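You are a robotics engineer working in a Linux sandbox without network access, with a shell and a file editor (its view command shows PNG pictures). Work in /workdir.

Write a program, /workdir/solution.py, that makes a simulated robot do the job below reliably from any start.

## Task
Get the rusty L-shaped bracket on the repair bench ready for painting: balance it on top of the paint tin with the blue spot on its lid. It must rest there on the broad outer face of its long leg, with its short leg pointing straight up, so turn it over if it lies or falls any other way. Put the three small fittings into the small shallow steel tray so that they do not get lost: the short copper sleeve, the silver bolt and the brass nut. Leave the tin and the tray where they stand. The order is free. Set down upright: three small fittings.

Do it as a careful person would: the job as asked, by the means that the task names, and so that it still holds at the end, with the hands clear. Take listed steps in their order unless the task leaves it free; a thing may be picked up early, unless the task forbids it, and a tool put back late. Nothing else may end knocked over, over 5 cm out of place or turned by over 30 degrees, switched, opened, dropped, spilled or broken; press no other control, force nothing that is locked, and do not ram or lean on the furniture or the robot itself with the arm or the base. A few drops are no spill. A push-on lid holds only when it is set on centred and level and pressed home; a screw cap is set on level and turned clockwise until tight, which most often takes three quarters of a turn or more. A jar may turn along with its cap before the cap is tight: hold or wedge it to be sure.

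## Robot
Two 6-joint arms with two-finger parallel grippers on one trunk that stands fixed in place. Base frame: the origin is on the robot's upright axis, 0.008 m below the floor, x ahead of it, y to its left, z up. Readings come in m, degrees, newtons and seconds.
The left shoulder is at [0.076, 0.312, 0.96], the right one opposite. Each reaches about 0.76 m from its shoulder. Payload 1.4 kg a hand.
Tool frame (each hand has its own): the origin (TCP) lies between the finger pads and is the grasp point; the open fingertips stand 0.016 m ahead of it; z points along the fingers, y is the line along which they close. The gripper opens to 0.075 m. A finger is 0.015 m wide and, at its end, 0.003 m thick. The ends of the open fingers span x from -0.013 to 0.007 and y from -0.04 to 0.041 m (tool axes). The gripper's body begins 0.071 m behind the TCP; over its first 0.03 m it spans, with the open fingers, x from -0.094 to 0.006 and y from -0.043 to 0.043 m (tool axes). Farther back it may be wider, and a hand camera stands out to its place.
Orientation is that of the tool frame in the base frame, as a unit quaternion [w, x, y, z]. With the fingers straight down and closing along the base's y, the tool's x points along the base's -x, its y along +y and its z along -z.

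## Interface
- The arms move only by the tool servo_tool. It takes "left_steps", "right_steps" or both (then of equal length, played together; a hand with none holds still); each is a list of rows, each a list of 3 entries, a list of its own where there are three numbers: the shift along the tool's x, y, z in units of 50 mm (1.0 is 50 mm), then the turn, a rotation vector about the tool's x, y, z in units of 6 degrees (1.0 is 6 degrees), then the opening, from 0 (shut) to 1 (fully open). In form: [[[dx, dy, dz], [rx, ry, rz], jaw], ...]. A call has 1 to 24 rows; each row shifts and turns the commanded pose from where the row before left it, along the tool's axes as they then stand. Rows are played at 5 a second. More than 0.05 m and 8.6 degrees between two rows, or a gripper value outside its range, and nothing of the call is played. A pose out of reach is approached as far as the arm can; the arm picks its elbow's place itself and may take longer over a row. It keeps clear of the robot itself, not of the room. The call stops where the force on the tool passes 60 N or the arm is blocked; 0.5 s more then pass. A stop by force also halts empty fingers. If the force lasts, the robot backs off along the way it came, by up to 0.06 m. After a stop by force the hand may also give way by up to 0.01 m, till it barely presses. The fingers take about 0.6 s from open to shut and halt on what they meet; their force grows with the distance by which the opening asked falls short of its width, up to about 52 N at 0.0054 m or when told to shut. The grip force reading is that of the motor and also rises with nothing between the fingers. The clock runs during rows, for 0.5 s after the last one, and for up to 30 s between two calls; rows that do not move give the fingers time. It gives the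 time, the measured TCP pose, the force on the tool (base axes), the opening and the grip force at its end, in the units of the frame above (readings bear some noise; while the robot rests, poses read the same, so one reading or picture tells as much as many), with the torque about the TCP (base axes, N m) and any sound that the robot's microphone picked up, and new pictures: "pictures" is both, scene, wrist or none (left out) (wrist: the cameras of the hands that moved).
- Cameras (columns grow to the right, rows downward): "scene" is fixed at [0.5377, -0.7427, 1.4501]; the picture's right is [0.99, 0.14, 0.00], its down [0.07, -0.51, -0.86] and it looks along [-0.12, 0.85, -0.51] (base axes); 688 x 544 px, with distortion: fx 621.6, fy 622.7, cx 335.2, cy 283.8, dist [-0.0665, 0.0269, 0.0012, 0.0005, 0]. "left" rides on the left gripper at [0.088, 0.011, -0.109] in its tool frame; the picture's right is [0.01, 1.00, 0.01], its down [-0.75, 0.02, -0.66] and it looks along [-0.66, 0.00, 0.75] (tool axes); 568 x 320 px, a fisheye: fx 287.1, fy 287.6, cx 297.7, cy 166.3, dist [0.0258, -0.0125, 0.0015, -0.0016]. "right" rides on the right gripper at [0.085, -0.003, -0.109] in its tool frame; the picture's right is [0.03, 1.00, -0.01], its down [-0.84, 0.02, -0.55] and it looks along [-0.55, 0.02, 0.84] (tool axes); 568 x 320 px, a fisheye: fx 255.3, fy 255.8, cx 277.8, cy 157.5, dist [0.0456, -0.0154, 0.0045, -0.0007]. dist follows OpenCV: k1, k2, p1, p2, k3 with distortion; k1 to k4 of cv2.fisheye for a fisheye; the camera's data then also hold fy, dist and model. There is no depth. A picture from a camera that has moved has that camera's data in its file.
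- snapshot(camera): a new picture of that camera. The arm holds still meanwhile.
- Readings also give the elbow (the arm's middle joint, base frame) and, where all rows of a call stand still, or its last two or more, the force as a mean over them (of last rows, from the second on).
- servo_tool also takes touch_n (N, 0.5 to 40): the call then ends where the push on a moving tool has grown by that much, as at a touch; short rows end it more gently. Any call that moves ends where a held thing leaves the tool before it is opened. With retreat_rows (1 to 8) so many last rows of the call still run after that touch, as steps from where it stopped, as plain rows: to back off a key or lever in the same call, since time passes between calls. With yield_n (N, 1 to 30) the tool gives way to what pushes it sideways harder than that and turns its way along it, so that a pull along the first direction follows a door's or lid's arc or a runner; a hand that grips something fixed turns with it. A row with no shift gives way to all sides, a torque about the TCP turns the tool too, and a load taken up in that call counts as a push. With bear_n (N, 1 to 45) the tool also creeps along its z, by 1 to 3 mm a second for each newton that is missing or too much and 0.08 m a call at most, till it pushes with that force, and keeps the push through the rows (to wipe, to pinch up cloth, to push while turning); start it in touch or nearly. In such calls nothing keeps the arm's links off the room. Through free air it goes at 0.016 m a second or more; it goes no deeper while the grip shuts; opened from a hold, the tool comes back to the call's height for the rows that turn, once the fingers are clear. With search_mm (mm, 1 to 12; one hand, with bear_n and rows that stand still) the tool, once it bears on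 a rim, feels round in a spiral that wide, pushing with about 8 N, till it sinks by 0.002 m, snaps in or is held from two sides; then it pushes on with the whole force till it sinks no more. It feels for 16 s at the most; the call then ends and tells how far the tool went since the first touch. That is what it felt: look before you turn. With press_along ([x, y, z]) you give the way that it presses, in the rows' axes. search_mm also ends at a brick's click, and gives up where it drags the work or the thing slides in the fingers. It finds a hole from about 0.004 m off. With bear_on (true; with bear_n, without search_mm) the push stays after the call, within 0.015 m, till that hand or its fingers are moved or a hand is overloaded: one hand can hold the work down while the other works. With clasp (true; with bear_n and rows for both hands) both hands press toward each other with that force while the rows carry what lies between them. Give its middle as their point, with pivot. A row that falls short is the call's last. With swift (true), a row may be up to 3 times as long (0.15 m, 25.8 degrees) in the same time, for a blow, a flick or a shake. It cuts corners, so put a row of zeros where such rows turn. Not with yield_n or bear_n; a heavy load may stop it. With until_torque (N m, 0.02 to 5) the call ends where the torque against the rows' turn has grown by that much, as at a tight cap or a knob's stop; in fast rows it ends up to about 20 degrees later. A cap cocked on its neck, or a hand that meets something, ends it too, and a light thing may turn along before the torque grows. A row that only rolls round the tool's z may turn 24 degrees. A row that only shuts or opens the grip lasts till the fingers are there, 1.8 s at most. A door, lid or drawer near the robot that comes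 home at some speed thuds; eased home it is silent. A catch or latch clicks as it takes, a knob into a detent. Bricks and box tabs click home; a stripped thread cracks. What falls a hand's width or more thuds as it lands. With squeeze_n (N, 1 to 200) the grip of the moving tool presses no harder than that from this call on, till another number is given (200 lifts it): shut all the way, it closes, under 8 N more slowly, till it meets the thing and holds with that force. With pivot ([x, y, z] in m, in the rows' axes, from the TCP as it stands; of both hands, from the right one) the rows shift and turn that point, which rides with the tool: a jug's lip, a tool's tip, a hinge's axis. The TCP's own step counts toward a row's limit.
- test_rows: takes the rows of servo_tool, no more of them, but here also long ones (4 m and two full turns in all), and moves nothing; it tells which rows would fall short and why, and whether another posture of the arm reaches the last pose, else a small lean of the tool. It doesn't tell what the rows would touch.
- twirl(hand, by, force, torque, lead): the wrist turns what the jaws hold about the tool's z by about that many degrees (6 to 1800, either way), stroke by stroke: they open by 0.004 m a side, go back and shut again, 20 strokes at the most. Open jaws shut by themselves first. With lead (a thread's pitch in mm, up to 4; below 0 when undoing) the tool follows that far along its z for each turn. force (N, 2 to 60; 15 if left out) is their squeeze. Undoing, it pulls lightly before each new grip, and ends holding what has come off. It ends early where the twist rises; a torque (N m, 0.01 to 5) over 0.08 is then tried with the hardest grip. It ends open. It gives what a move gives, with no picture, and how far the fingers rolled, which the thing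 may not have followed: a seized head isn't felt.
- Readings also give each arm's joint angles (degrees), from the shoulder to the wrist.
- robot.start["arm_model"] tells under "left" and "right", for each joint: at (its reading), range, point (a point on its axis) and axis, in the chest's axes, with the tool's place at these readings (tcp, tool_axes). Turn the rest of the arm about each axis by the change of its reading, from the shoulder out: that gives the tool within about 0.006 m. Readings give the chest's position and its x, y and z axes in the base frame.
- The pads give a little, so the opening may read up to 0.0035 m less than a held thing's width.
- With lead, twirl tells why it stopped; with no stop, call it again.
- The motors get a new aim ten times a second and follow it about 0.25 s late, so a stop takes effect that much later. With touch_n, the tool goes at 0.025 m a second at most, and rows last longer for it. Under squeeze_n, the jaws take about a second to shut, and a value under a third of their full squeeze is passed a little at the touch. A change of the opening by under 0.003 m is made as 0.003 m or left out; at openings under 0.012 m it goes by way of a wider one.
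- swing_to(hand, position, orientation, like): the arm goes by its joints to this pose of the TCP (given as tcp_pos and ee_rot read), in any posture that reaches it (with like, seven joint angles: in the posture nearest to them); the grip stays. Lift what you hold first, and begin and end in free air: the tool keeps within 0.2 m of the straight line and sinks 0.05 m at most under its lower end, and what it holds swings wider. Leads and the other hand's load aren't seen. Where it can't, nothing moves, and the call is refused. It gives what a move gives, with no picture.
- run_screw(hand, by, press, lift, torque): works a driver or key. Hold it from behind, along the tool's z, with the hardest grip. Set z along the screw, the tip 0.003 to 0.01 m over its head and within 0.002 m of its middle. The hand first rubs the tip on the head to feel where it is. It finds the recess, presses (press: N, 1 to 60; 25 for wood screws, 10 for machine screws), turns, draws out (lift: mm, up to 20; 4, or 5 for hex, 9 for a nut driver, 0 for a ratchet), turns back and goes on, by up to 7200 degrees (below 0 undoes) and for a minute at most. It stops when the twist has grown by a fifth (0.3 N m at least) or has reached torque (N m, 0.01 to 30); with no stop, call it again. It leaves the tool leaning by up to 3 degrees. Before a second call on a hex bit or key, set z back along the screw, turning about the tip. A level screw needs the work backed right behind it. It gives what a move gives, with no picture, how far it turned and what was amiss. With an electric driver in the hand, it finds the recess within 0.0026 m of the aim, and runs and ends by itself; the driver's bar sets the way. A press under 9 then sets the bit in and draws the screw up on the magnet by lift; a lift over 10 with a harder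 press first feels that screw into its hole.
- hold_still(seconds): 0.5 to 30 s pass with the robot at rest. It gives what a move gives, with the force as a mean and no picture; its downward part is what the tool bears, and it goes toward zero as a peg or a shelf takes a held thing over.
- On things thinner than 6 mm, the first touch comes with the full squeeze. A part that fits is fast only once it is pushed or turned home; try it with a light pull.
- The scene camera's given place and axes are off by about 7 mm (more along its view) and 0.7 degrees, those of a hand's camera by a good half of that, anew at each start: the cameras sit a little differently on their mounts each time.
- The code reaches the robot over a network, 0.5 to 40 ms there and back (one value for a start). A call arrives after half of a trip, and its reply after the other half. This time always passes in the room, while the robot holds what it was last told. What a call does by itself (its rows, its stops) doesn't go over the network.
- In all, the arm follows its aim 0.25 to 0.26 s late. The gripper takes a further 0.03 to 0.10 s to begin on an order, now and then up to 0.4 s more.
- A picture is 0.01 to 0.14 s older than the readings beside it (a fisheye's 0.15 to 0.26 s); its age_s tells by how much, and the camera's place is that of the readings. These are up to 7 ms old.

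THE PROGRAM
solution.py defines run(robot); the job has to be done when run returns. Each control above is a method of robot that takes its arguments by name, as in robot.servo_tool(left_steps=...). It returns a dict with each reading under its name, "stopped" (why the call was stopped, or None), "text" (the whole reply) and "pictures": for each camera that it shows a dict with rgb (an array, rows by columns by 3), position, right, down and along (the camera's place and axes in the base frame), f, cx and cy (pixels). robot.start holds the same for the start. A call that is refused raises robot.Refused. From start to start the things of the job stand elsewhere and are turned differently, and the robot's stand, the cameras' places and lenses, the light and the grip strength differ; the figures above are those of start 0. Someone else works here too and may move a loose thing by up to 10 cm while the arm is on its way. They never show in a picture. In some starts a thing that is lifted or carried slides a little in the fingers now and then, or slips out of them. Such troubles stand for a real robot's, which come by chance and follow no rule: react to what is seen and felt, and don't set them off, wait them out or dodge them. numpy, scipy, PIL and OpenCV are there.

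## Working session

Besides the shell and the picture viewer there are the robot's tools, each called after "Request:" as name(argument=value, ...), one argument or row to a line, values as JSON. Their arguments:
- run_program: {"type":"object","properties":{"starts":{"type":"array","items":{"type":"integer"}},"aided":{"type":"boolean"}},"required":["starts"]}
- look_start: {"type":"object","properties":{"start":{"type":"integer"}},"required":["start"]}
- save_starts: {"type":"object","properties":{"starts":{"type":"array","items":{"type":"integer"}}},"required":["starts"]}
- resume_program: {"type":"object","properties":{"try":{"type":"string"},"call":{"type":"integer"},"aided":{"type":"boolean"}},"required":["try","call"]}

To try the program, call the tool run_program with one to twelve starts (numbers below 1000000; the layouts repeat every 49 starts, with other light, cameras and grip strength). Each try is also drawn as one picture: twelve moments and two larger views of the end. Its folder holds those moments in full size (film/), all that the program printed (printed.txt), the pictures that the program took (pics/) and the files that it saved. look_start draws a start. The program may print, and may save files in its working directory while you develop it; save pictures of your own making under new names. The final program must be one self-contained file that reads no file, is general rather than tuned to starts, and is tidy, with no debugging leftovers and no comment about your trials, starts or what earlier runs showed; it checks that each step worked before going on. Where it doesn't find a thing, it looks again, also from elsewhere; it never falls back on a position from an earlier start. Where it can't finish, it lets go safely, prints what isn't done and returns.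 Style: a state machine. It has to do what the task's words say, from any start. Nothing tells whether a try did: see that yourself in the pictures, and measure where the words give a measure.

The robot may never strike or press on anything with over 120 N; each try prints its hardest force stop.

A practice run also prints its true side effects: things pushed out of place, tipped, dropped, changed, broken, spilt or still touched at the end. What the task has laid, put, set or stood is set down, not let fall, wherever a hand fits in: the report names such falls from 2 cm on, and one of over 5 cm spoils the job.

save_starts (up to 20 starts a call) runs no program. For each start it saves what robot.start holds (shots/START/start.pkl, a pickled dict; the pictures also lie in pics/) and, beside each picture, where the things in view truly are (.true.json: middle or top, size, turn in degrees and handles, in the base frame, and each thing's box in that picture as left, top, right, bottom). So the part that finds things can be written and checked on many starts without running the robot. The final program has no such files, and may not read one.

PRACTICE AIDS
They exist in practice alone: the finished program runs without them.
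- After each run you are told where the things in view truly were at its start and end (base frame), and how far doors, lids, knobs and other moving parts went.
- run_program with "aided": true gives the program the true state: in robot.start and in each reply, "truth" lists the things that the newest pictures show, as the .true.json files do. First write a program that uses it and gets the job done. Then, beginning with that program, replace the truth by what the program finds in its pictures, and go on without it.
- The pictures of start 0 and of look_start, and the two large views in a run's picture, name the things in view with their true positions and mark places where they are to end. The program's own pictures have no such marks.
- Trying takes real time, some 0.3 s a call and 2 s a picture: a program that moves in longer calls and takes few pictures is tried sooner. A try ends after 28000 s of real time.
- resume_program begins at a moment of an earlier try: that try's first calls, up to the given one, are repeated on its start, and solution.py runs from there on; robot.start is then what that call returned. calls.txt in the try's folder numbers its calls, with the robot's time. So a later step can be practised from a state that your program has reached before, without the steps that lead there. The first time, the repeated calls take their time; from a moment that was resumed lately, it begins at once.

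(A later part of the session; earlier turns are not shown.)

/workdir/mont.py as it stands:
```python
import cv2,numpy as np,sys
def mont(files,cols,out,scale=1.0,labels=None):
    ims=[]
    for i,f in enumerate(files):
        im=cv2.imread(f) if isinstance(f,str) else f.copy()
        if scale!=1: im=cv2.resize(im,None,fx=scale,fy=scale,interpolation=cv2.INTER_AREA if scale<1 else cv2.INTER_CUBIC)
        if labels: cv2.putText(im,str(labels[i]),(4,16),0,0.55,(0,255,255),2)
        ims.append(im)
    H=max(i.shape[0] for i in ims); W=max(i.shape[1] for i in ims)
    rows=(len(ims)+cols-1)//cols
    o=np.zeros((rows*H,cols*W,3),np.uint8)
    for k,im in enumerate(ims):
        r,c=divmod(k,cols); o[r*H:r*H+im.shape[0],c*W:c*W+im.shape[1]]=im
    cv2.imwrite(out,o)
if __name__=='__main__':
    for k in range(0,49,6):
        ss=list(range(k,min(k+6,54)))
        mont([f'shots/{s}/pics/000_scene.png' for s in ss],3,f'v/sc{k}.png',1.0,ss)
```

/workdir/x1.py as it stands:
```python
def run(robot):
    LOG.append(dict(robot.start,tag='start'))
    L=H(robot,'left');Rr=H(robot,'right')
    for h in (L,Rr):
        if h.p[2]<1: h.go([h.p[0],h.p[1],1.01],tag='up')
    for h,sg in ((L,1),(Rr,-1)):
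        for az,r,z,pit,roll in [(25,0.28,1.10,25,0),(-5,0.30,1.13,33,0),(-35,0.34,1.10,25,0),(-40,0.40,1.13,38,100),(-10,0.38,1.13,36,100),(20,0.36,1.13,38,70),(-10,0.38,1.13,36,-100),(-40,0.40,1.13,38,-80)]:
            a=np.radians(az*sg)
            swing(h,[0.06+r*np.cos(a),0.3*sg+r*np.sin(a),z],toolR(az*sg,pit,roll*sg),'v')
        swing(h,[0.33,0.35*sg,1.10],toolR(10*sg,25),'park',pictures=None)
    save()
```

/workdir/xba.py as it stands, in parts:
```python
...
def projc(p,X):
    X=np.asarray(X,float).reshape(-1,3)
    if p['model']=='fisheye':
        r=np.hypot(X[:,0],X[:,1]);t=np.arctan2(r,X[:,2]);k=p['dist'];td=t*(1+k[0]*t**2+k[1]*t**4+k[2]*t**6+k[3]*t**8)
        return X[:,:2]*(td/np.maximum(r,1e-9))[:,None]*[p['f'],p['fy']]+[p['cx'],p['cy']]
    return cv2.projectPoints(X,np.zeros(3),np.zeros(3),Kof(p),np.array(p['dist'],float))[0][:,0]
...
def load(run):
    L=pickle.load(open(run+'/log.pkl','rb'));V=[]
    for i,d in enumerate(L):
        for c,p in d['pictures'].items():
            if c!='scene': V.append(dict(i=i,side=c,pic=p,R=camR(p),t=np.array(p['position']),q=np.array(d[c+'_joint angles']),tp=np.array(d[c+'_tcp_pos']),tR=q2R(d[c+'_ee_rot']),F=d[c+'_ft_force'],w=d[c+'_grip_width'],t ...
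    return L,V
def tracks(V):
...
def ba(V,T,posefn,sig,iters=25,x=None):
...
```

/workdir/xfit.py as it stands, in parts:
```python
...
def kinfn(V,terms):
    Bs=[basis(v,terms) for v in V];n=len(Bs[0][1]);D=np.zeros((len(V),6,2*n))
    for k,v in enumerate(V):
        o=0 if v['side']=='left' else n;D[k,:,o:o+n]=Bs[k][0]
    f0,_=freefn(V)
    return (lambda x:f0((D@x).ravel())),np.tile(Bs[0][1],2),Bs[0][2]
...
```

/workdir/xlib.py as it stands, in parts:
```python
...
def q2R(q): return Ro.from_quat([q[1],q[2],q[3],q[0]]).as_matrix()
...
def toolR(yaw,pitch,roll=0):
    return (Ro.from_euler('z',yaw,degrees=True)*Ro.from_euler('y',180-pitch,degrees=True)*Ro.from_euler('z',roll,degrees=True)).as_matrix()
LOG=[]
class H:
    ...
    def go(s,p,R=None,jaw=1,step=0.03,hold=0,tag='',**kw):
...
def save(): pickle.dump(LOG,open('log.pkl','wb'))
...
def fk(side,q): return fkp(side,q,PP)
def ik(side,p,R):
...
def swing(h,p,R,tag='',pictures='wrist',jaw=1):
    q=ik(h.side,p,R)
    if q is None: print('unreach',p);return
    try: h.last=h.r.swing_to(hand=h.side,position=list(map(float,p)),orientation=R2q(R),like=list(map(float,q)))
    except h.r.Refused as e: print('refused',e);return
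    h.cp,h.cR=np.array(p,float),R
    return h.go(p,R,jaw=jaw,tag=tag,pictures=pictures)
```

Request:
run_program(
  starts=[0,2,5,8],
)

```text
start 0: the program ran to its end; ended at 36 s after 37 calls; force stops 0; side effects: none; picture: runs/006_start0/film.png
truly, at the start (base frame, m): rusty bracket middle [0.501, -0.231, 0.938], turned -104.0 degrees; bedroom paint tin middle [0.621, -0.143, 0.969], turned 164.0 degrees; large bolt middle [0.654, 0.139, 0.914], turned 21.0 degrees; drip tray top [0.45, 0.078, 0.912], turned -11.0 degrees; large brass nut middle [0.559, 0.24, 0.913], turned 140.0 degrees; large coupling middle [0.669, 0.108, 0.92], turned -108.0 degrees; expired card middle [0.481, 0.535, 0.961], turned -31.0 degrees; expired card middle [0.493, 0.556, 0.961], turned -31.0 degrees; expired card middle [0.506, 0.577, 0.961], turned -31.0 degrees; card stand middle [0.501, 0.569, 0.923], turned -31.0 degrees; expired card middle [0.522, 0.603, 0.961], turned -31.0 degrees; drip tray middle [0.45, 0.078, 0.915], turned -11.0 degrees; wire wheel middle [0.638, -0.505, 1.058], turned to 0.0 degrees (shut 0.0, open 360.0); wire wheel switch middle [0.562, -0.657, 0.953], turned to -0.0 degrees (shut 0.0, open 50.0)
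truly, at the end (base frame, m): rusty bracket middle [0.501, -0.231, 0.938], turned -104.0 degrees; bedroom paint tin middle [0.621, -0.143, 0.969], turned 164.0 degrees; large bolt middle [0.654, 0.139, 0.914], turned 21.0 degrees; drip tray top [0.45, 0.078, 0.912], turned -11.0 degrees; large brass nut middle [0.559, 0.24, 0.913], turned 140.0 degrees; large coupling middle [0.669, 0.108, 0.92], turned -108.0 degrees; expired card middle [0.481, 0.535, 0.961], turned -31.0 degrees; expired card middle [0.493, 0.556, 0.961], turned -31.0 degrees; expired card middle [0.506, 0.577, 0.961], turned -31.0 degrees; card stand middle [0.501, 0.569, 0.923], turned -31.0 degrees; wire wheel middle [0.638, -0.505, 1.058], turned to 0.0 degrees (shut 0.0, open 360.0); expired card middle [0.522, 0.603, 0.961], turned -31.0 degrees; drip tray middle [0.45, 0.078, 0.915], turned -11.0 degrees; paint shaker door middle [0.686, 0.259, 1.113], turned to 0.0 degrees (shut 0.0, open 110.0); wire wheel switch middle [0.562, -0.657, 0.953], turned to -0.0 degrees (shut 0.0, open 50.0); shredder switch middle [0.688, 0.556, 1.066], turned to 0.0 degrees (shut 0.0, open 50.0)
truly, parts that move: wire wheel turns from 0 (shut) to 360 (open) degrees: 0 at the start, 0 to 0 on the way, 0 at the end; wire wheel switch turns from 0 (shut) to 50 (open) degrees: -0 at the start, -0 to -0 on the way, -0 at the end; shredder switch turns from 0 (shut) to 50 (open) degrees: 0 at the start, 0 to 0 on the way, 0 at the end; paint shaker door turns from 0 (shut) to 110 (open) degrees: 0 at the start, 0 to 0 on the way, 0 at the end; paint shaker start button slides from 0 (shut) to 4 (open) mm: -0 at the start, -0 to -0 on the way, -0 at the end; ultrasonic cleaner start button slides from 0 (shut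) to 4 (open) mm: -0 at the start, -0 to -0 on the way, -0 at the end; paint shaker clamp slides from 0 (shut) to 36 (open) mm: 0 at the start, 0 to 0 on the way, 0 at the end

start 2: the program ran to its end; ended at 34 s after 36 calls; force stops 0; side effects: none; picture: runs/006_start2/film.png
truly, at the start (base frame, m): rusty bracket middle [0.471, -0.401, 0.923], turned -121.0 degrees; bedroom paint tin middle [0.535, -0.232, 0.954], turned -87.0 degrees; large bolt middle [0.394, 0.097, 0.899], turned -119.0 degrees; drip tray top [0.365, -0.096, 0.897], turned 135.0 degrees; large brass nut middle [0.475, -0.116, 0.898], turned -15.0 degrees; large coupling middle [0.506, 0.017, 0.906], turned -137.0 degrees; wire wheel middle [0.533, -0.544, 1.043], turned to 0.0 degrees (shut 0.0, open 360.0); wire wheel switch middle [0.438, -0.684, 0.938], turned to -0.0 degrees (shut 0.0, open 50.0); expired card middle [0.518, 0.596, 0.946], turned -82.0 degrees; paint shaker door middle [0.679, 0.208, 1.098], turned to 0.0 degrees (shut 0.0, open 110.0); expired card middle [0.543, 0.6, 0.946], turned -82.0 degrees; expired card middle [0.567, 0.603, 0.946], turned -82.0 degrees; drip tray middle [0.365, -0.096, 0.9], turned 135.0 degrees; card stand middle [0.558, 0.602, 0.908], turned -82.0 degrees; paint shaker start button middle [0.677, 0.134, 0.943], slid to -0.0 (shut 0.0, open 0.004); expired card middle [0.597, 0.607, 0.946], turned -82.0 degrees
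truly, at the end (base frame, m): rusty bracket middle [0.471, -0.401, 0.923], turned -121.0 degrees; bedroom paint tin middle [0.535, -0.232, 0.954], turned -87.0 degrees; large bolt middle [0.394, 0.097, 0.899], turned -119.0 degrees; drip tray top [0.365, -0.096, 0.897], turned 135.0 degrees; large brass nut middle [0.475, -0.116, 0.898], turned -15.0 degrees; large coupling middle [0.506, 0.017, 0.906], turned -137.0 degrees; wire wheel middle [0.533, -0.544, 1.043], turned to 0.0 degrees (shut 0.0, open 360.0); drip tray middle [0.365, -0.096, 0.9], turned 135.0 degrees; expired card middle [0.518, 0.596, 0.946], turned -82.0 degrees; expired card middle [0.543, 0.6, 0.946], turned -82.0 degrees; paint shaker door middle [0.679, 0.208, 1.098], turned to 0.0 degrees (shut 0.0, open 110.0); expired card middle [0.567, 0.603, 0.946], turned -82.0 degrees; wire wheel switch middle [0.438, -0.684, 0.938], turned to -0.0 degrees (shut 0.0, open 50.0); card stand middle [0.558, 0.602, 0.908], turned -82.0 degrees; expired card middle [0.597, 0.607, 0.946], turned -82.0 degrees; ultrasonic cleaner start button middle [0.668, -0.196, 0.933], slid to -0.0 (shut 0.0, open 0.004)
truly, parts that move: wire wheel turns from 0 (shut) to 360 (open) degrees: 0 at the start, 0 to 0 on the way, 0 at the end; wire wheel switch turns from 0 (shut) to 50 (open) degrees: -0 at the start, -0 to -0 on the way, -0 at the end; paint shaker door turns from 0 (shut) to 110 (open) degrees: 0 at the start, 0 to 0 on the way, 0 at the end; paint shaker start button slides from 0 (shut) to 4 (open) mm: -0 at the start, -0 to -0 on the way, -0 at the end; shredder switch turns from 0 (shut) to 50 (open) degrees: 0 at the start, 0 to 0 on the way, 0 at the end; ultrasonic cleaner start button slides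 from 0 (shut) to 4 (open) mm: -0 at the start, -0 to -0 on the way, -0 at the end; paint shaker clamp slides from 0 (shut) to 36 (open) mm: 0 at the start, 0 to 0 on the way, 0 at the end; paint shaker cradle turns from -12 (shut) to 12 (open) degrees: 0 at the start, 0 to 0 on the way, 0 at the end

start 5: the program ran to its end; ended at 38 s after 38 calls; force stops 0; side effects: none; picture: runs/006_start5/film.png
truly, at the start (base frame, m): rusty bracket middle [0.655, -0.366, 0.921], turned -61.0 degrees; bedroom paint tin middle [0.638, -0.149, 0.952], turned -131.0 degrees; large bolt middle [0.603, -0.012, 0.897], turned 10.0 degrees; drip tray top [0.548, 0.077, 0.895], turned -119.0 degrees; large brass nut middle [0.605, 0.213, 0.895], turned -164.0 degrees; large coupling middle [0.656, 0.178, 0.903], turned -160.0 degrees; drip tray middle [0.548, 0.077, 0.898], turned -119.0 degrees; expired card middle [0.583, 0.563, 0.944], turned -74.0 degrees; expired card middle [0.606, 0.57, 0.944], turned -74.0 degrees; card stand middle [0.621, 0.574, 0.906], turned -74.0 degrees; wire wheel middle [0.594, -0.566, 1.041], turned to 0.0 degrees (shut 0.0, open 360.0); expired card middle [0.63, 0.576, 0.944], turned -74.0 degrees
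truly, at the end (base frame, m): rusty bracket middle [0.655, -0.366, 0.921], turned -61.0 degrees; bedroom paint tin middle [0.638, -0.149, 0.952], turned -131.0 degrees; large bolt middle [0.603, -0.012, 0.897], turned 10.0 degrees; drip tray top [0.548, 0.077, 0.895], turned -119.0 degrees; large brass nut middle [0.605, 0.213, 0.895], turned -164.0 degrees; large coupling middle [0.656, 0.178, 0.903], turned -160.0 degrees; wire wheel middle [0.594, -0.566, 1.041], turned to 0.0 degrees (shut 0.0, open 360.0); expired card middle [0.583, 0.563, 0.944], turned -74.0 degrees; expired card middle [0.606, 0.57, 0.944], turned -74.0 degrees; drip tray middle [0.548, 0.077, 0.898], turned -119.0 degrees; expired card middle [0.63, 0.576, 0.944], turned -74.0 degrees; card stand middle [0.621, 0.574, 0.906], turned -74.0 degrees; wire wheel switch middle [0.5, -0.707, 0.936], turned to -0.0 degrees (shut 0.0, open 50.0); paint shaker door middle [0.731, 0.188, 1.096], turned to 0.0 degrees (shut 0.0, open 110.0); expired card middle [0.659, 0.585, 0.944], turned -74.0 degrees
truly, parts that move: wire wheel turns from 0 (shut) to 360 (open) degrees: 0 at the start, 0 to 0 on the way, 0 at the end; paint shaker door turns from 0 (shut) to 110 (open) degrees: 0 at the start, 0 to 0 on the way, 0 at the end; paint shaker start button slides from 0 (shut) to 4 (open) mm: -0 at the start, -0 to -0 on the way, -0 at the end; paint shaker clamp slides from 0 (shut) to 36 (open) mm: 0 at the start, 0 to 0 on the way, 0 at the end; shredder switch turns from 0 (shut) to 50 (open) degrees: 0 at the start, 0 to 0 on the way, 0 at the end; wire wheel switch turns from 0 (shut) to 50 (open) degrees: -0 at the start, -0 to -0 on the way, -0 at the end; ultrasonic cleaner start button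 slides from 0 (shut) to 4 (open) mm: -0 at the start, -0 to -0 on the way, -0 at the end

start 8: the program ran to its end; ended at 38 s after 38 calls; force stops 0; side effects: none; picture: runs/006_start8/film.png
truly, at the start (base frame, m): rusty bracket middle [0.054, -0.798, 0.935], turned 82.0 degrees; bedroom paint tin middle [0.25, -0.752, 0.966], turned -142.0 degrees; large bolt middle [0.447, -0.631, 0.911], turned -157.0 degrees; drip tray top [0.276, -0.554, 0.909], turned 24.0 degrees; large brass nut middle [0.474, -0.345, 0.91], turned -95.0 degrees; large coupling middle [0.493, -0.596, 0.917], turned 89.0 degrees; drip tray middle [0.276, -0.554, 0.912], turned 24.0 degrees; expired card middle [0.649, -0.281, 0.958], turned -94.0 degrees; expired card middle [0.674, -0.282, 0.958], turned -94.0 degrees; card stand middle [0.689, -0.284, 0.92], turned -94.0 degrees; expired card middle [0.698, -0.284, 0.958], turned -94.0 degrees; expired card middle [0.729, -0.287, 0.958], turned -94.0 degrees
truly, at the end (base frame, m): rusty bracket middle [0.054, -0.798, 0.935], turned 82.0 degrees; bedroom paint tin middle [0.25, -0.752, 0.966], turned -142.0 degrees; large bolt middle [0.447, -0.631, 0.911], turned -157.0 degrees; drip tray top [0.276, -0.554, 0.909], turned 24.0 degrees; large brass nut middle [0.474, -0.345, 0.91], turned -95.0 degrees; large coupling middle [0.493, -0.596, 0.917], turned 89.0 degrees; drip tray middle [0.276, -0.554, 0.912], turned 24.0 degrees; paint shaker door middle [0.51, -0.612, 1.11], turned to 0.0 degrees (shut 0.0, open 110.0); expired card middle [0.649, -0.281, 0.958], turned -94.0 degrees; paint shaker start button middle [0.455, -0.662, 0.955], slid to -0.0 (shut 0.0, open 0.004); expired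 card middle [0.674, -0.282, 0.958], turned -94.0 degrees; expired card middle [0.698, -0.284, 0.958], turned -94.0 degrees; card stand middle [0.689, -0.284, 0.92], turned -94.0 degrees; shredder switch middle [0.748, -0.434, 1.063], turned to 0.0 degrees (shut 0.0, open 50.0); expired card middle [0.729, -0.287, 0.958], turned -94.0 degrees; paint shaker clamp middle [0.586, -0.705, 1.185], slid to 0.0 (shut 0.0, open 0.036)
truly, parts that move: paint shaker door turns from 0 (shut) to 110 (open) degrees: 0 at the start, 0 to 0 on the way, 0 at the end; paint shaker start button slides from 0 (shut) to 4 (open) mm: -0 at the start, -0 to -0 on the way, -0 at the end; paint shaker clamp slides from 0 (shut) to 36 (open) mm: 0 at the start, 0 to 0 on the way, 0 at the end; shredder switch turns from 0 (shut) to 50 (open) degrees: 0 at the start, 0 to 0 on the way, 0 at the end; paint shaker cradle turns from -12 (shut) to 12 (open) degrees: 0 at the start, 0 to 0 on the way, 0 at the end
```

```bash
cd /workdir
cat > xshow.py <<'E'
import pickle,cv2,sys
from mont import mont
L=pickle.load(open(sys.argv[1]+'/log.pkl','rb'))
ims=[];lb=[]
for i,d in enumerate(L[1:],1):
    for c,p in d['pictures'].items():
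        if c!='scene': ims.append(p['rgb'][::-1,::-1,::-1]);lb.append(f'{i}{c[0]}')
mont(ims,4,'v/a.png',0.88,lb)
E
python3 xshow.py runs/006_start8; for s in 0 2 5 8; do OMP_NUM_THREADS=1 python3 xba.py runs/006_start$s | head -2;  OMP_NUM_THREADS=1 python3 xba.py runs/006_start$s >/dev/null; OMP_NUM_THREADS=1 python3 xfit.py runs/006_start$s off off,flex,rollg,bl; done 2>&1 | grep -v -i 'pipe\|Trace\|File\|print\|Exception'
```

```text
313
obs 1153 median px 0.188 inl<1 0.92
off obs 1153 median px 0.271 inl<1 0.89
    off0=0.58 off1=0.67 off3=0.88 off4=1.19 off5=2.25 mr0=0.12 mr1=-0.66 mt0=-3.19 mt1=4.84 mt2=7.13
    off0=0.37 off1=1.05 off2=-1.34 off3=1.24 off4=0.80 off5=2.41 mr0=-0.10 mr1=-0.26 mt1=3.48 mt2=-5.41
off,flex,rollg,bl obs 1153 median px 0.232 inl<1 0.90
    off0=0.54 flex1=0.05 bl1=0.17 flex2=-0.31 flex3=0.86 off4=1.00 bl4=0.05 off5=2.45 rgx=0.32 mr0=0.36 mr1=-0.60 mt0=-3.70 mt1=6.62 mt2=11.43
    off0=0.26 bl0=0.04 bl1=-0.10 off3=0.72 off4=0.75 off5=2.46 mr0=-0.12 mr1=-0.29 mt0=-0.83 mt1=3.74
264
obs 1005 median px 0.238 inl<1 0.87
off obs 1005 median px 0.353 inl<1 0.83
    off1=0.69 off2=-1.27 off3=0.43 off4=2.15 off5=-3.20 mr0=0.20 mt0=0.59 mt2=-3.82
    off0=0.17 off1=1.16 off2=-2.09 off3=1.89 off4=1.69 off5=-2.58 mr0=0.27 mt1=-2.03 mt2=-6.99
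off,flex,rollg,bl obs 1005 median px 0.282 inl<1 0.84
    off0=-0.23 bl1=0.14 off2=-1.65 flex3=0.39 off4=2.09 off5=-3.16 bl5=-0.11 mr0=0.28 mr1=0.16
    flex1=0.09 off3=1.14 flex3=0.34 off4=1.67 bl4=0.08 off5=-2.58 rgy=-0.20 mr0=0.24 mt1=-1.92 mt2=-4.67
335
obs 1265 median px 0.195 inl<1 0.89
off obs 1265 median px 0.246 inl<1 0.87
    off0=-0.28 off1=0.98 off2=-1.44 off4=2.01 mr0=0.21 mr1=-0.57 mt2=-8.69
    off0=-1.31 off1=0.95 off2=-2.04 off3=2.62 off4=-1.09 off5=-1.10 mr0=-0.07 mr1=-0.57 mt0=1.70 mt1=-2.05 mt2=-2.47
off,flex,rollg,bl obs 1265 median px 0.212 inl<1 0.87
    off0=-0.33 bl0=0.07 flex1=0.05 bl1=0.08 bl2=-0.12 off3=-0.79 flex3=0.40 bl3=0.08 off4=1.96 rgx=-0.12 mr0=0.28 mr1=-0.55
    off0=-1.25 flex1=0.13 bl1=-0.18 bl2=0.20 off3=1.21 flex3=0.55 off4=-0.97 off5=-1.02 mr0=-0.09 mr1=-0.48 mt1=-1.91
507
obs 2022 median px 0.215 inl<1 0.95
off obs 2022 median px 0.269 inl<1 0.93
    off0=1.78 off1=0.58 off3=3.64 off4=0.31 off5=-2.06 mr0=0.09 mr1=-0.52 mt0=2.05 mt2=-3.06
    off0=1.66 off1=1.56 off2=-0.86 off3=-0.80 off4=0.35 mr0=0.15 mr1=-0.46 mt0=-1.39 mt2=-8.02
off,flex,rollg,bl obs 2022 median px 0.238 inl<1 0.94
    off0=1.68 bl0=0.12 off1=-0.53 flex1=0.10 bl1=-0.08 off2=3.11 flex2=-0.24 off3=1.34 flex3=0.92 off4=0.30 flex4=5.89 bl4=-0.05 off5=-2.08 rgy=0.10 mr1=-0.35 mt0=0.97
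    off0=1.70 bl0=0.08 bl3=0.08 off4=0.33 bl5=-0.14 rgx=0.13 mr0=0.09 mr1=-0.51 mt0=-3.93 mt2=4.03
```

View /workdir/v/a.png

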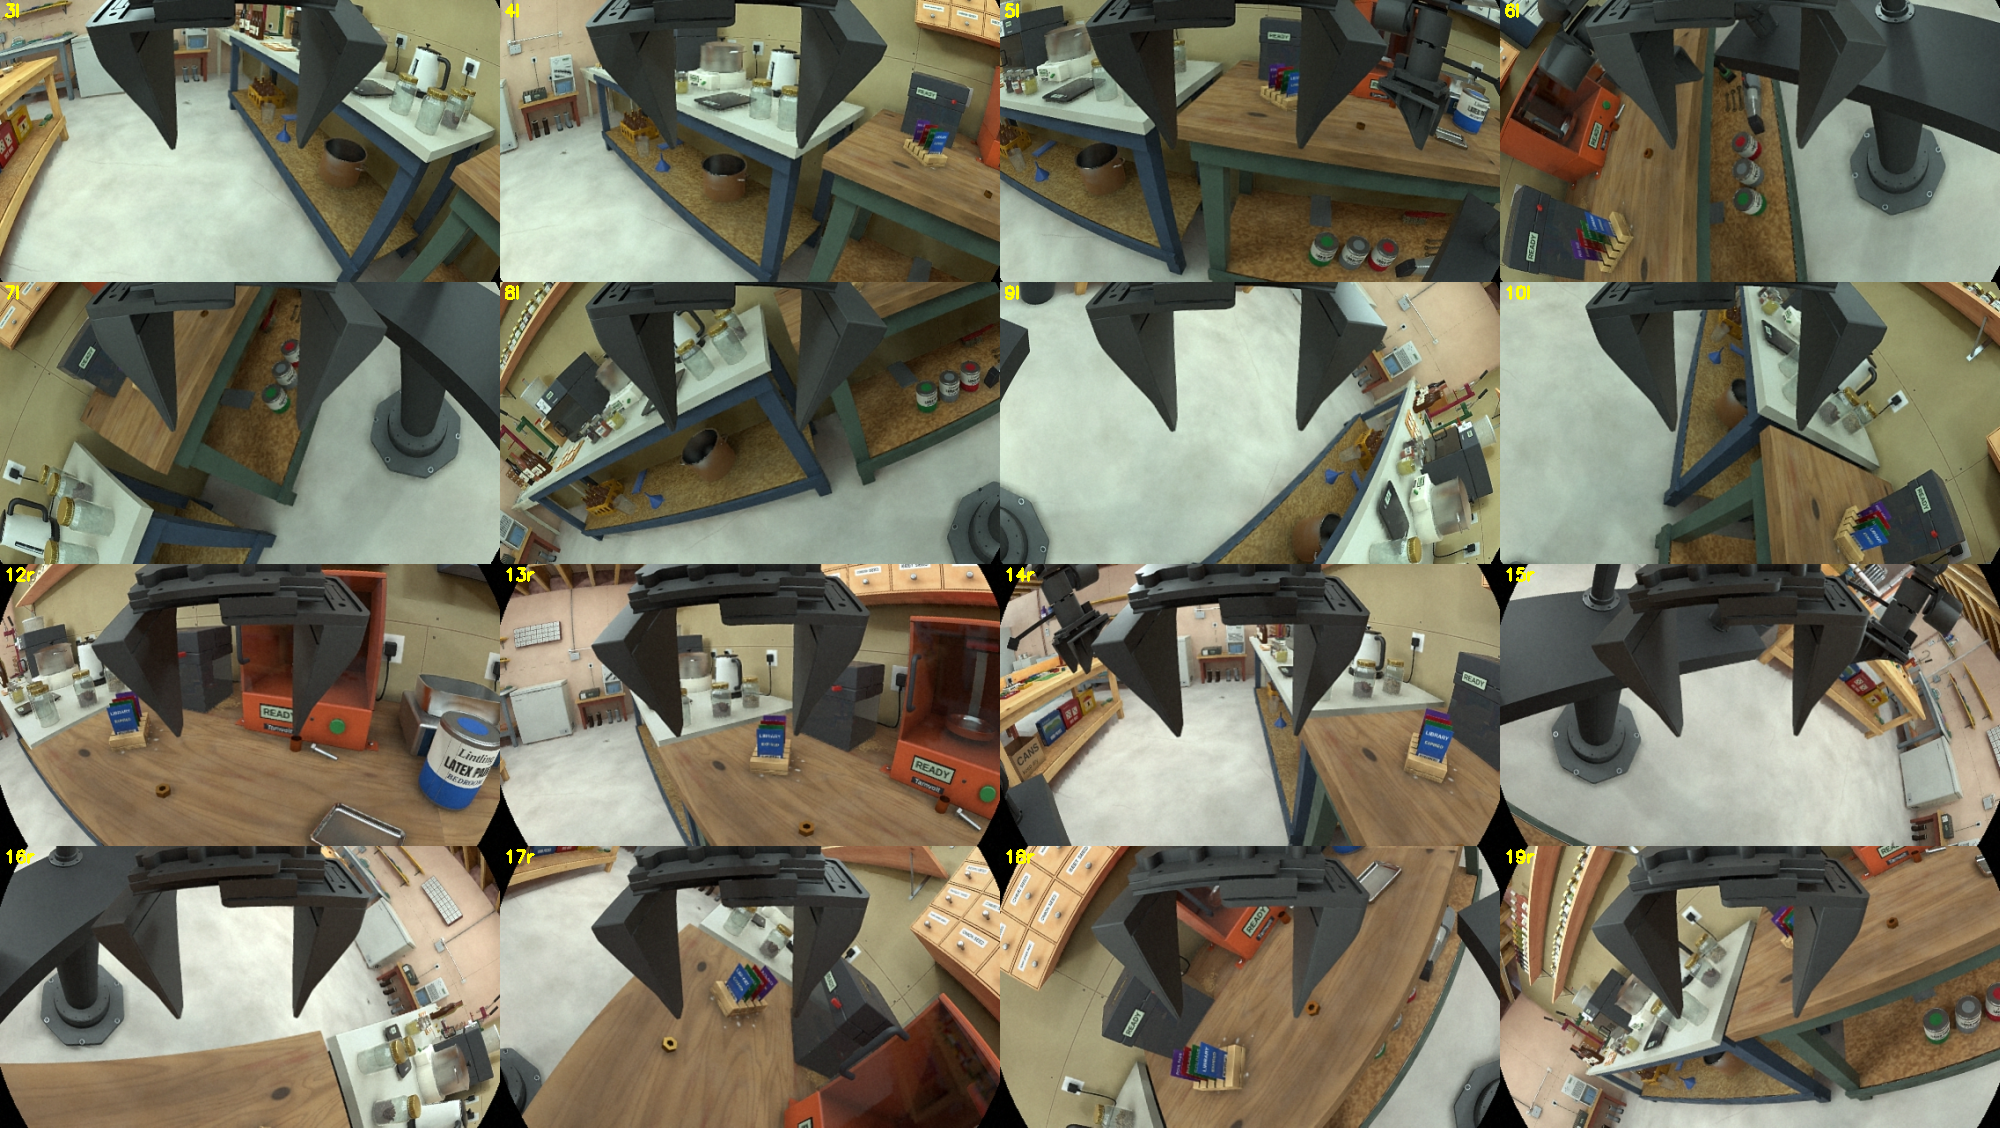

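```bash
cd /workdir
cat > x1.py <<'E'
def run(robot):
    LOG.append(dict(robot.start,tag='start'))
    L=H(robot,'left');Rr=H(robot,'right')
    for h in (L,Rr):
        if h.p[2]<1: h.go([h.p[0],h.p[1],1.01],tag='up')
    for h,sg in ((L,1),(Rr,-1)):
        for az,r,z,pit,roll in [(25,0.28,1.10,25,0),(-5,0.30,1.13,33,0),(-35,0.34,1.10,25,0),(-20,0.45,1.08,35,0),(10,0.45,1.06,55,0),(-10,0.38,1.13,36,50),(-10,0.38,1.13,36,100),(-10,0.38,1.13,36,-50),(-10,0.38,1.13,36,-100)]:
            a=np.radians(az*sg)
            swing(h,[0.06+r*np.cos(a),0.3*sg+r*np.sin(a),z],toolR(az*sg,pit,roll*sg),'v')
        swing(h,[0.33,0.35*sg,1.10],toolR(10*sg,25),'park',pictures=None)
    swing(Rr,[0.36,-0.2,1.12],toolR(45,60),'cam')
    swing(Rr,[0.33,-0.07,1.14],toolR(88,68),'cam')
    for jaw in (1,0.3):
        for roll in (0,45,90,-45,-90):
            R=toolR(-40,0,roll-40*(abs(roll)<80)-(40 if roll==90 else 25 if roll==-90 else 0))
            swing(L,np.array([0.33,0.08,1.02])+R@[0.044,0,0],R,'obj',pictures='wrist' if roll==0 else None,jaw=jaw)
            Rr.go(Rr.cp,tag='shot',pictures='wrist')
    save()
E
cat xlib.py x1.py | sed 's/^        print(tag.*/        if s.last["stopped"]: print(s.last["stopped"])/' > solution.py; python3 - <<'E'
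from xlib import *
print(ik('right',[0.33,-0.07,1.14],toolR(88,68)),ik('right',[0.36,-0.2,1.12],toolR(45,60)))
for roll in (0,45,90,-45,-90):
    R=toolR(-40,0,roll-40*(abs(roll)<80)-(40 if roll==90 else 25 if roll==-90 else 0))
    print(ik('left',np.array([0.33,0.08,1.02])+R@[0.044,0,0],R))
E
```

```text
[ 19.16964381  -6.30891173   0.          92.5838687   51.93375885
  30.16144463 -44.04812213] [  3.64221232 -22.87492845   0.         107.39747136  43.04447265
  55.09383489 -23.75693596]
None
None
None
None
None
```

Request:
run_program(
  starts=[21],
)

```text
start 21: the program ran to its end; ended at 51 s after 56 calls; force stops 0; side effects: none; picture: runs/007_start21/film.png
truly, at the start (base frame, m): rusty bracket middle [0.535, -0.215, 0.923], turned -11.0 degrees; bedroom paint tin middle [0.46, -0.022, 0.954], turned -166.0 degrees; large bolt middle [0.623, 0.198, 0.899], turned -159.0 degrees; drip tray top [0.469, 0.16, 0.897], turned -126.0 degrees; large brass nut middle [0.484, 0.302, 0.897], turned -168.0 degrees; large coupling middle [0.576, 0.229, 0.905], turned 12.0 degrees; drip tray middle [0.469, 0.16, 0.9], turned -126.0 degrees; wire wheel switch middle [0.481, -0.568, 0.938], turned to -0.0 degrees (shut 0.0, open 50.0); wire wheel middle [0.579, -0.43, 1.043], turned to 0.0 degrees (shut 0.0, open 360.0); expired card middle [0.5, 0.616, 0.946], turned -48.0 degrees; expired card middle [0.518, 0.632, 0.946], turned -48.0 degrees; card stand middle [0.529, 0.643, 0.908], turned -48.0 degrees; expired card middle [0.536, 0.649, 0.946], turned -48.0 degrees; paint shaker start button middle [0.733, 0.246, 0.943], slid to -0.0 (shut 0.0, open 0.004)
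truly, at the end (base frame, m): rusty bracket middle [0.535, -0.215, 0.923], turned -11.0 degrees; bedroom paint tin middle [0.46, -0.022, 0.954], turned -166.0 degrees; large bolt middle [0.623, 0.198, 0.899], turned -159.0 degrees; drip tray top [0.469, 0.16, 0.897], turned -126.0 degrees; large brass nut middle [0.484, 0.302, 0.897], turned -168.0 degrees; large coupling middle [0.576, 0.229, 0.905], turned 12.0 degrees; drip tray middle [0.469, 0.16, 0.9], turned -126.0 degrees; expired card middle [0.5, 0.616, 0.946], turned -48.0 degrees; expired card middle [0.518, 0.632, 0.946], turned -48.0 degrees; expired card middle [0.536, 0.649, 0.946], turned -48.0 degrees; card stand middle [0.529, 0.643, 0.908], turned -48.0 degrees; paint shaker door middle [0.737, 0.32, 1.098], turned to 0.0 degrees (shut 0.0, open 110.0); expired card middle [0.559, 0.669, 0.946], turned -48.0 degrees; paint shaker start button middle [0.733, 0.246, 0.943], slid to -0.0 (shut 0.0, open 0.004); ultrasonic cleaner start button middle [0.719, -0.084, 0.933], slid to -0.0 (shut 0.0, open 0.004); wire wheel middle [0.579, -0.43, 1.043], turned to 2.1 degrees (shut 0.0, open 360.0)
truly, parts that move: wire wheel switch turns from 0 (shut) to 50 (open) degrees: -0 at the start, -0 to -0 on the way, -0 at the end; wire wheel turns from 0 (shut) to 360 (open) degrees: 0 at the start, 0 to 2.1 on the way, 2.1 at the end; paint shaker start button slides from 0 (shut) to 4 (open) mm: -0 at the start, -0 to -0 on the way, -0 at the end; paint shaker door turns from 0 (shut) to 110 (open) degrees: 0 at the start, 0 to 0 on the way, 0 at the end; ultrasonic cleaner start button slides from 0 (shut) to 4 (open) mm: -0 at the start, -0 to -0 on the way, -0 at the end; paint shaker clamp slides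 from 0 (shut) to 36 (open) mm: 0 at the start, 0 to 0 on the way, 0 at the end; paint shaker cradle turns from -12 (shut) to 12 (open) degrees: 0 at the start, 0 to 0 on the way, 0 at the end
unreach [0.286 0.08  1.02 ]
unreach [0.2988873 0.1111127 1.02     ]
unreach [0.33  0.124 1.02 ]
unreach [0.2988873 0.0488873 1.02     ]
unreach [0.31861196 0.03749926 1.02      ]
unreach [0.286 0.08  1.02 ]
unreach [0.2988873 0.1111127 1.02     ]
unreach [0.33  0.124 1.02 ]
unreach [0.2988873 0.0488873 1.02     ]
unreach [0.31861196 0.03749926 1.02      ]
```

```bash
cd /workdir; python3 - <<'E'
s=open('x1.py').read()
a=s.index("    swing(Rr,[0.36")
s=s[:a]+'''    swing(Rr,[0.36,-0.2,1.12],toolR(45,60),'cam')
    swing(Rr,[0.33,-0.02,1.18],toolR(88,66),'cam')
    for jaw in (1,0.3):
        for roll in (0,30,70,110,-30,-60,-100):
            p,R=fk('left',[30,0,0,78,77,90,roll])
            swing(L,p,R,'obj',pictures='wrist' if roll==0 else None,jaw=jaw)
            Rr.go(Rr.cp,tag='shot',pictures='wrist')
    save()
'''
s=s.replace('(10,0.45,1.06,55,0)','(-10,0.42,1.1,55,0)')
open('x1.py','w').write(s)
from xlib import *
print(fk('left',[30,0,0,78,77,90,0])[0],ik('right',[0.33,-0.02,1.18],toolR(88,66)))
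E
cat xlib.py x1.py | sed 's/^        print(tag.*/        if s.last["stopped"]: print(s.last["stopped"])/' > solution.py
```

```text
[0.32767115 0.14557546 1.09724626] [ 28.8023295    0.26900132   0.          77.04402245  53.69247289
  38.30891804 -34.30352865]
```

Request:
run_program(
  starts=[21],
)

```text
start 21: the program ran to its end; ended at 80 s after 88 calls; force stops 0; side effects: none; picture: runs/008_start21/film.png
truly, at the start (base frame, m): rusty bracket middle [0.535, -0.215, 0.923], turned -11.0 degrees; bedroom paint tin middle [0.46, -0.022, 0.954], turned -166.0 degrees; large bolt middle [0.623, 0.198, 0.899], turned -159.0 degrees; drip tray top [0.469, 0.16, 0.897], turned -126.0 degrees; large brass nut middle [0.484, 0.302, 0.897], turned -168.0 degrees; large coupling middle [0.576, 0.229, 0.905], turned 12.0 degrees; drip tray middle [0.469, 0.16, 0.9], turned -126.0 degrees; wire wheel switch middle [0.481, -0.568, 0.938], turned to -0.0 degrees (shut 0.0, open 50.0); wire wheel middle [0.579, -0.43, 1.043], turned to 0.0 degrees (shut 0.0, open 360.0); expired card middle [0.5, 0.616, 0.946], turned -48.0 degrees; expired card middle [0.518, 0.632, 0.946], turned -48.0 degrees; card stand middle [0.529, 0.643, 0.908], turned -48.0 degrees; expired card middle [0.536, 0.649, 0.946], turned -48.0 degrees; paint shaker start button middle [0.733, 0.246, 0.943], slid to -0.0 (shut 0.0, open 0.004)
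truly, at the end (base frame, m): rusty bracket middle [0.535, -0.215, 0.923], turned -11.0 degrees; bedroom paint tin middle [0.46, -0.022, 0.954], turned -166.0 degrees; large bolt middle [0.623, 0.198, 0.899], turned -159.0 degrees; drip tray top [0.469, 0.16, 0.897], turned -126.0 degrees; large brass nut middle [0.484, 0.302, 0.897], turned -168.0 degrees; large coupling middle [0.576, 0.229, 0.905], turned 12.0 degrees; drip tray middle [0.469, 0.16, 0.9], turned -126.0 degrees; paint shaker door middle [0.737, 0.32, 1.098], turned to 0.0 degrees (shut 0.0, open 110.0); paint shaker start button middle [0.733, 0.246, 0.943], slid to -0.0 (shut 0.0, open 0.004); ultrasonic cleaner start button middle [0.719, -0.084, 0.933], slid to -0.0 (shut 0.0, open 0.004)
truly, parts that move: wire wheel switch turns from 0 (shut) to 50 (open) degrees: -0 at the start, -0 to -0 on the way, -0 at the end; wire wheel turns from 0 (shut) to 360 (open) degrees: 0 at the start, 0 to 0 on the way, 0 at the end; paint shaker start button slides from 0 (shut) to 4 (open) mm: -0 at the start, -0 to -0 on the way, -0 at the end; paint shaker door turns from 0 (shut) to 110 (open) degrees: 0 at the start, 0 to 0 on the way, 0 at the end; ultrasonic cleaner start button slides from 0 (shut) to 4 (open) mm: -0 at the start, -0 to -0 on the way, -0 at the end; paint shaker clamp slides from 0 (shut) to 36 (open) mm: 0 at the start, 0 to 0 on the way, 0 at the end; paint shaker cradle turns from -12 (shut) to 12 (open) degrees: 0 at the start, 0 to 0 on the way, 0 at the end
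```

```bash
cd /workdir; export OMP_NUM_THREADS=1; python3 - <<'E'
from xfit import *
from mont import mont
L,V=load('runs/008_start21')
T=tracks([v for v in V if v['tag'] in('start','v','cam')])
for v in V: v['M']=np.array(L[v['i']][v['side']+'_moment'])
n0=len(V)
for v in list(V):
    if v['tag']=='shot':
        d=L[v['i']];R=q2R(d['left_ee_rot']);t=np.array(d['left_tcp_pos'])
        V.append(dict(side='left',q=np.array(d['left_joint angles']),R=R,t=t,tp=t,src=V.index(v) if False else [k for k,u in enumerate(V) if u is v][0]))
f,sig,N=kinfn(V,['off','flex']);x,X,_,sd=ba(V,T,f,sig,18);R,t=f(x)
print(dict(zip(N,(x[:len(N)]*57.3).round(2))))
ims=[]
for k in range(n0,len(V)):
    s=V[k]['src'];pic=V[s]['pic'];c=R[k].T@(t[s]-t[k]);print(k-n0,c*100)
    im=cv2.resize((255*(pic['rgb'][:,:,::-1]/255.)**0.6).astype(np.uint8),None,fx=2,fy=2,interpolation=cv2.INTER_CUBIC)
    ims.append((im,pic,R[k].T@R[s],c,L[V[s]['i']]['left_grip_width']))
pickle.dump(ims,open('handpics.pkl','wb'))
mont([i[0][::-1,::-1][:,300:900] for i in ims[:7]+ims[8:9]],4,'v/a.png',0.8)
E
```

```text
obs 2093 median px 0.382 inl<1 0.81
{'off0': np.float64(0.33), 'off1': np.float64(-0.35), 'flex1': np.float64(0.05), 'off2': np.float64(1.89), 'flex2': np.float64(-0.09), 'off3': np.float64(0.33), 'flex3': np.float64(0.52), 'off4': np.float64(-1.27), 'flex4': np.float64(-1.14), 'off5': np.float64(3.28), 'mr0': np.float64(0.05), 'mr1': np.float64(-0.12), 'mr2': np.float64(0.08), 'mt0': np.float64(-0.05), 'mt1': np.float64(0.05), 'mt2': np.float64(-0.09)}
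0 [-17.28 -25.7    1.43]
1 [ -2.91 -28.78   1.22]
2 [ 15.13 -21.11   1.22]
3 [24.1  -3.74  1.14]
4 [-28.34 -15.84   1.24]
5 [-32.95  -1.85   1.18]
6 [-27.34  16.98   1.24]
7 [-17.46 -25.56   1.23]
8 [ -3.08 -28.71   1.17]
9 [ 15.12 -21.07   1.11]
10 [24.12 -3.76  1.06]
11 [-28.27 -15.86   1.15]
12 [-32.94  -1.86   1.14]
13 [-27.35  16.95   1.16]
```

View /workdir/v/a.png

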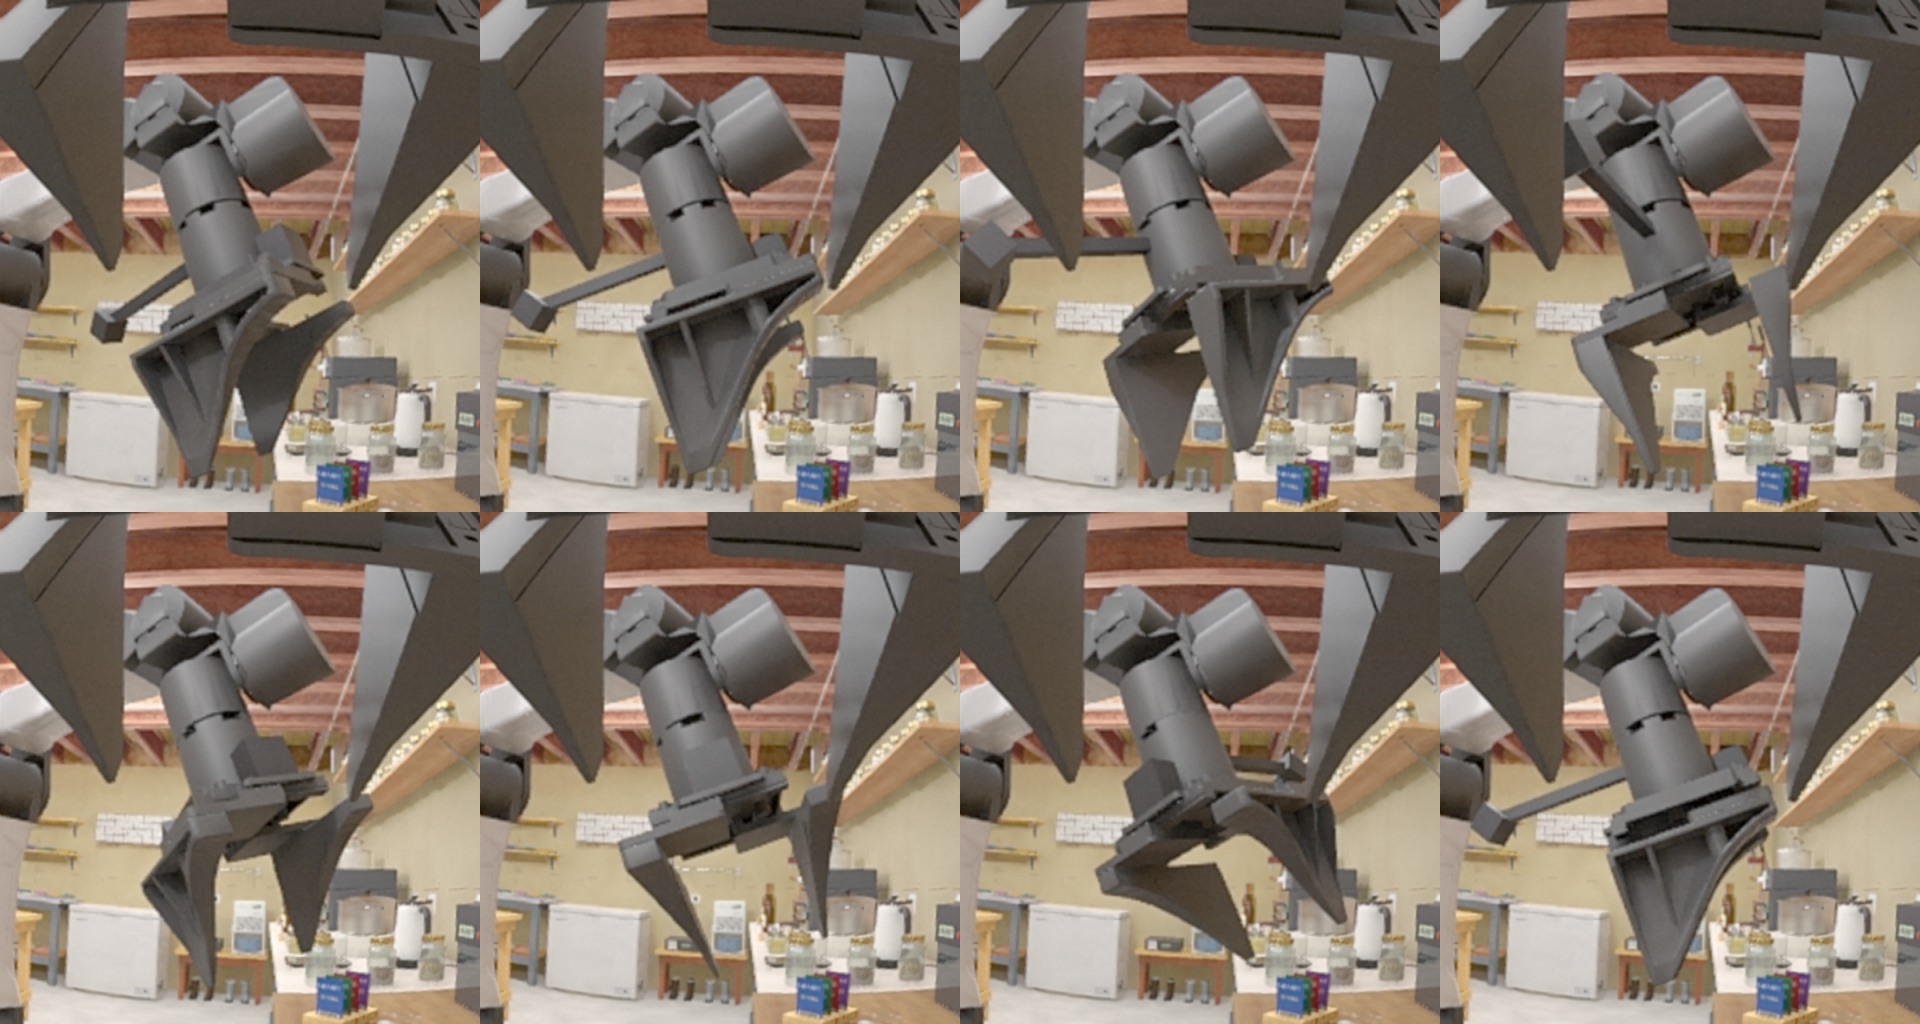

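```bash
cd /workdir; export OMP_NUM_THREADS=1; python3 - <<'E'
from xfit import *
from mont import mont
ims=pickle.load(open('handpics.pkl','rb'))
def rect(k,axis,off,lo,hi):
    im,pic,R,c,w=ims[k];S=3.3
    a,z=np.meshgrid(np.arange(lo,hi,1/S),np.arange(-280,30,1/S))
    P=np.stack([a,a*0+off,z] if axis=='x' else [a*0+off,a,z],-1)/1000
    uv=projc(pic,(P.reshape(-1,3)-c)@R).reshape(*a.shape,2).astype(np.float32)
    o=cv2.remap((255*(pic['rgb'][:,:,::-1]/255.)**0.6).astype(np.uint8),uv,None,cv2.INTER_CUBIC);g=o.copy()
    for x in range(lo,hi,10):
        cv2.line(g,(int((x-lo)*S),0),(int((x-lo)*S),2000),(0,255,0) if x%50 else (255,0,0),1)
    for x in range(-280,30,10):
        cv2.line(g,(0,int((x+280)*S)),(2000,int((x+280)*S)),(0,255,0) if x%50 else (255,0,0),1)
    o=cv2.addWeighted(o,0.7,g,0.3,0)
    for x in range(lo,hi,10):
        if x%50==0: cv2.putText(o,str(x),(int((x-lo)*S),1015),0,0.5,(0,0,255),2)
    for x in range(-250,30,50): cv2.putText(o,str(x),(0,int((x+280)*S)),0,0.5,(0,0,255),2)
    return o
o=np.hstack([rect(1,'x',-42,-120,30),rect(8,'x',0,-160,120),rect(5,'y',-15,-80,80)])
cv2.imwrite('v/a.png',o)
print([i[4] for i in ims])
L,V=load('runs/008_start21')
v=[v for v in V if v['side']=='left'][0];print(v['tR'].T@(v['t']-v['tp'])*1000,v['tR'].T@v['R'][:,2])
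E
```

```text
[0.075, 0.075, 0.075, 0.075, 0.075, 0.075, 0.075, 0.0221, 0.0221, 0.0221, 0.0221, 0.0221, 0.0221, 0.0221]
[  79.08   11.54 -105.71] [-0.59 -0.04  0.81]
```

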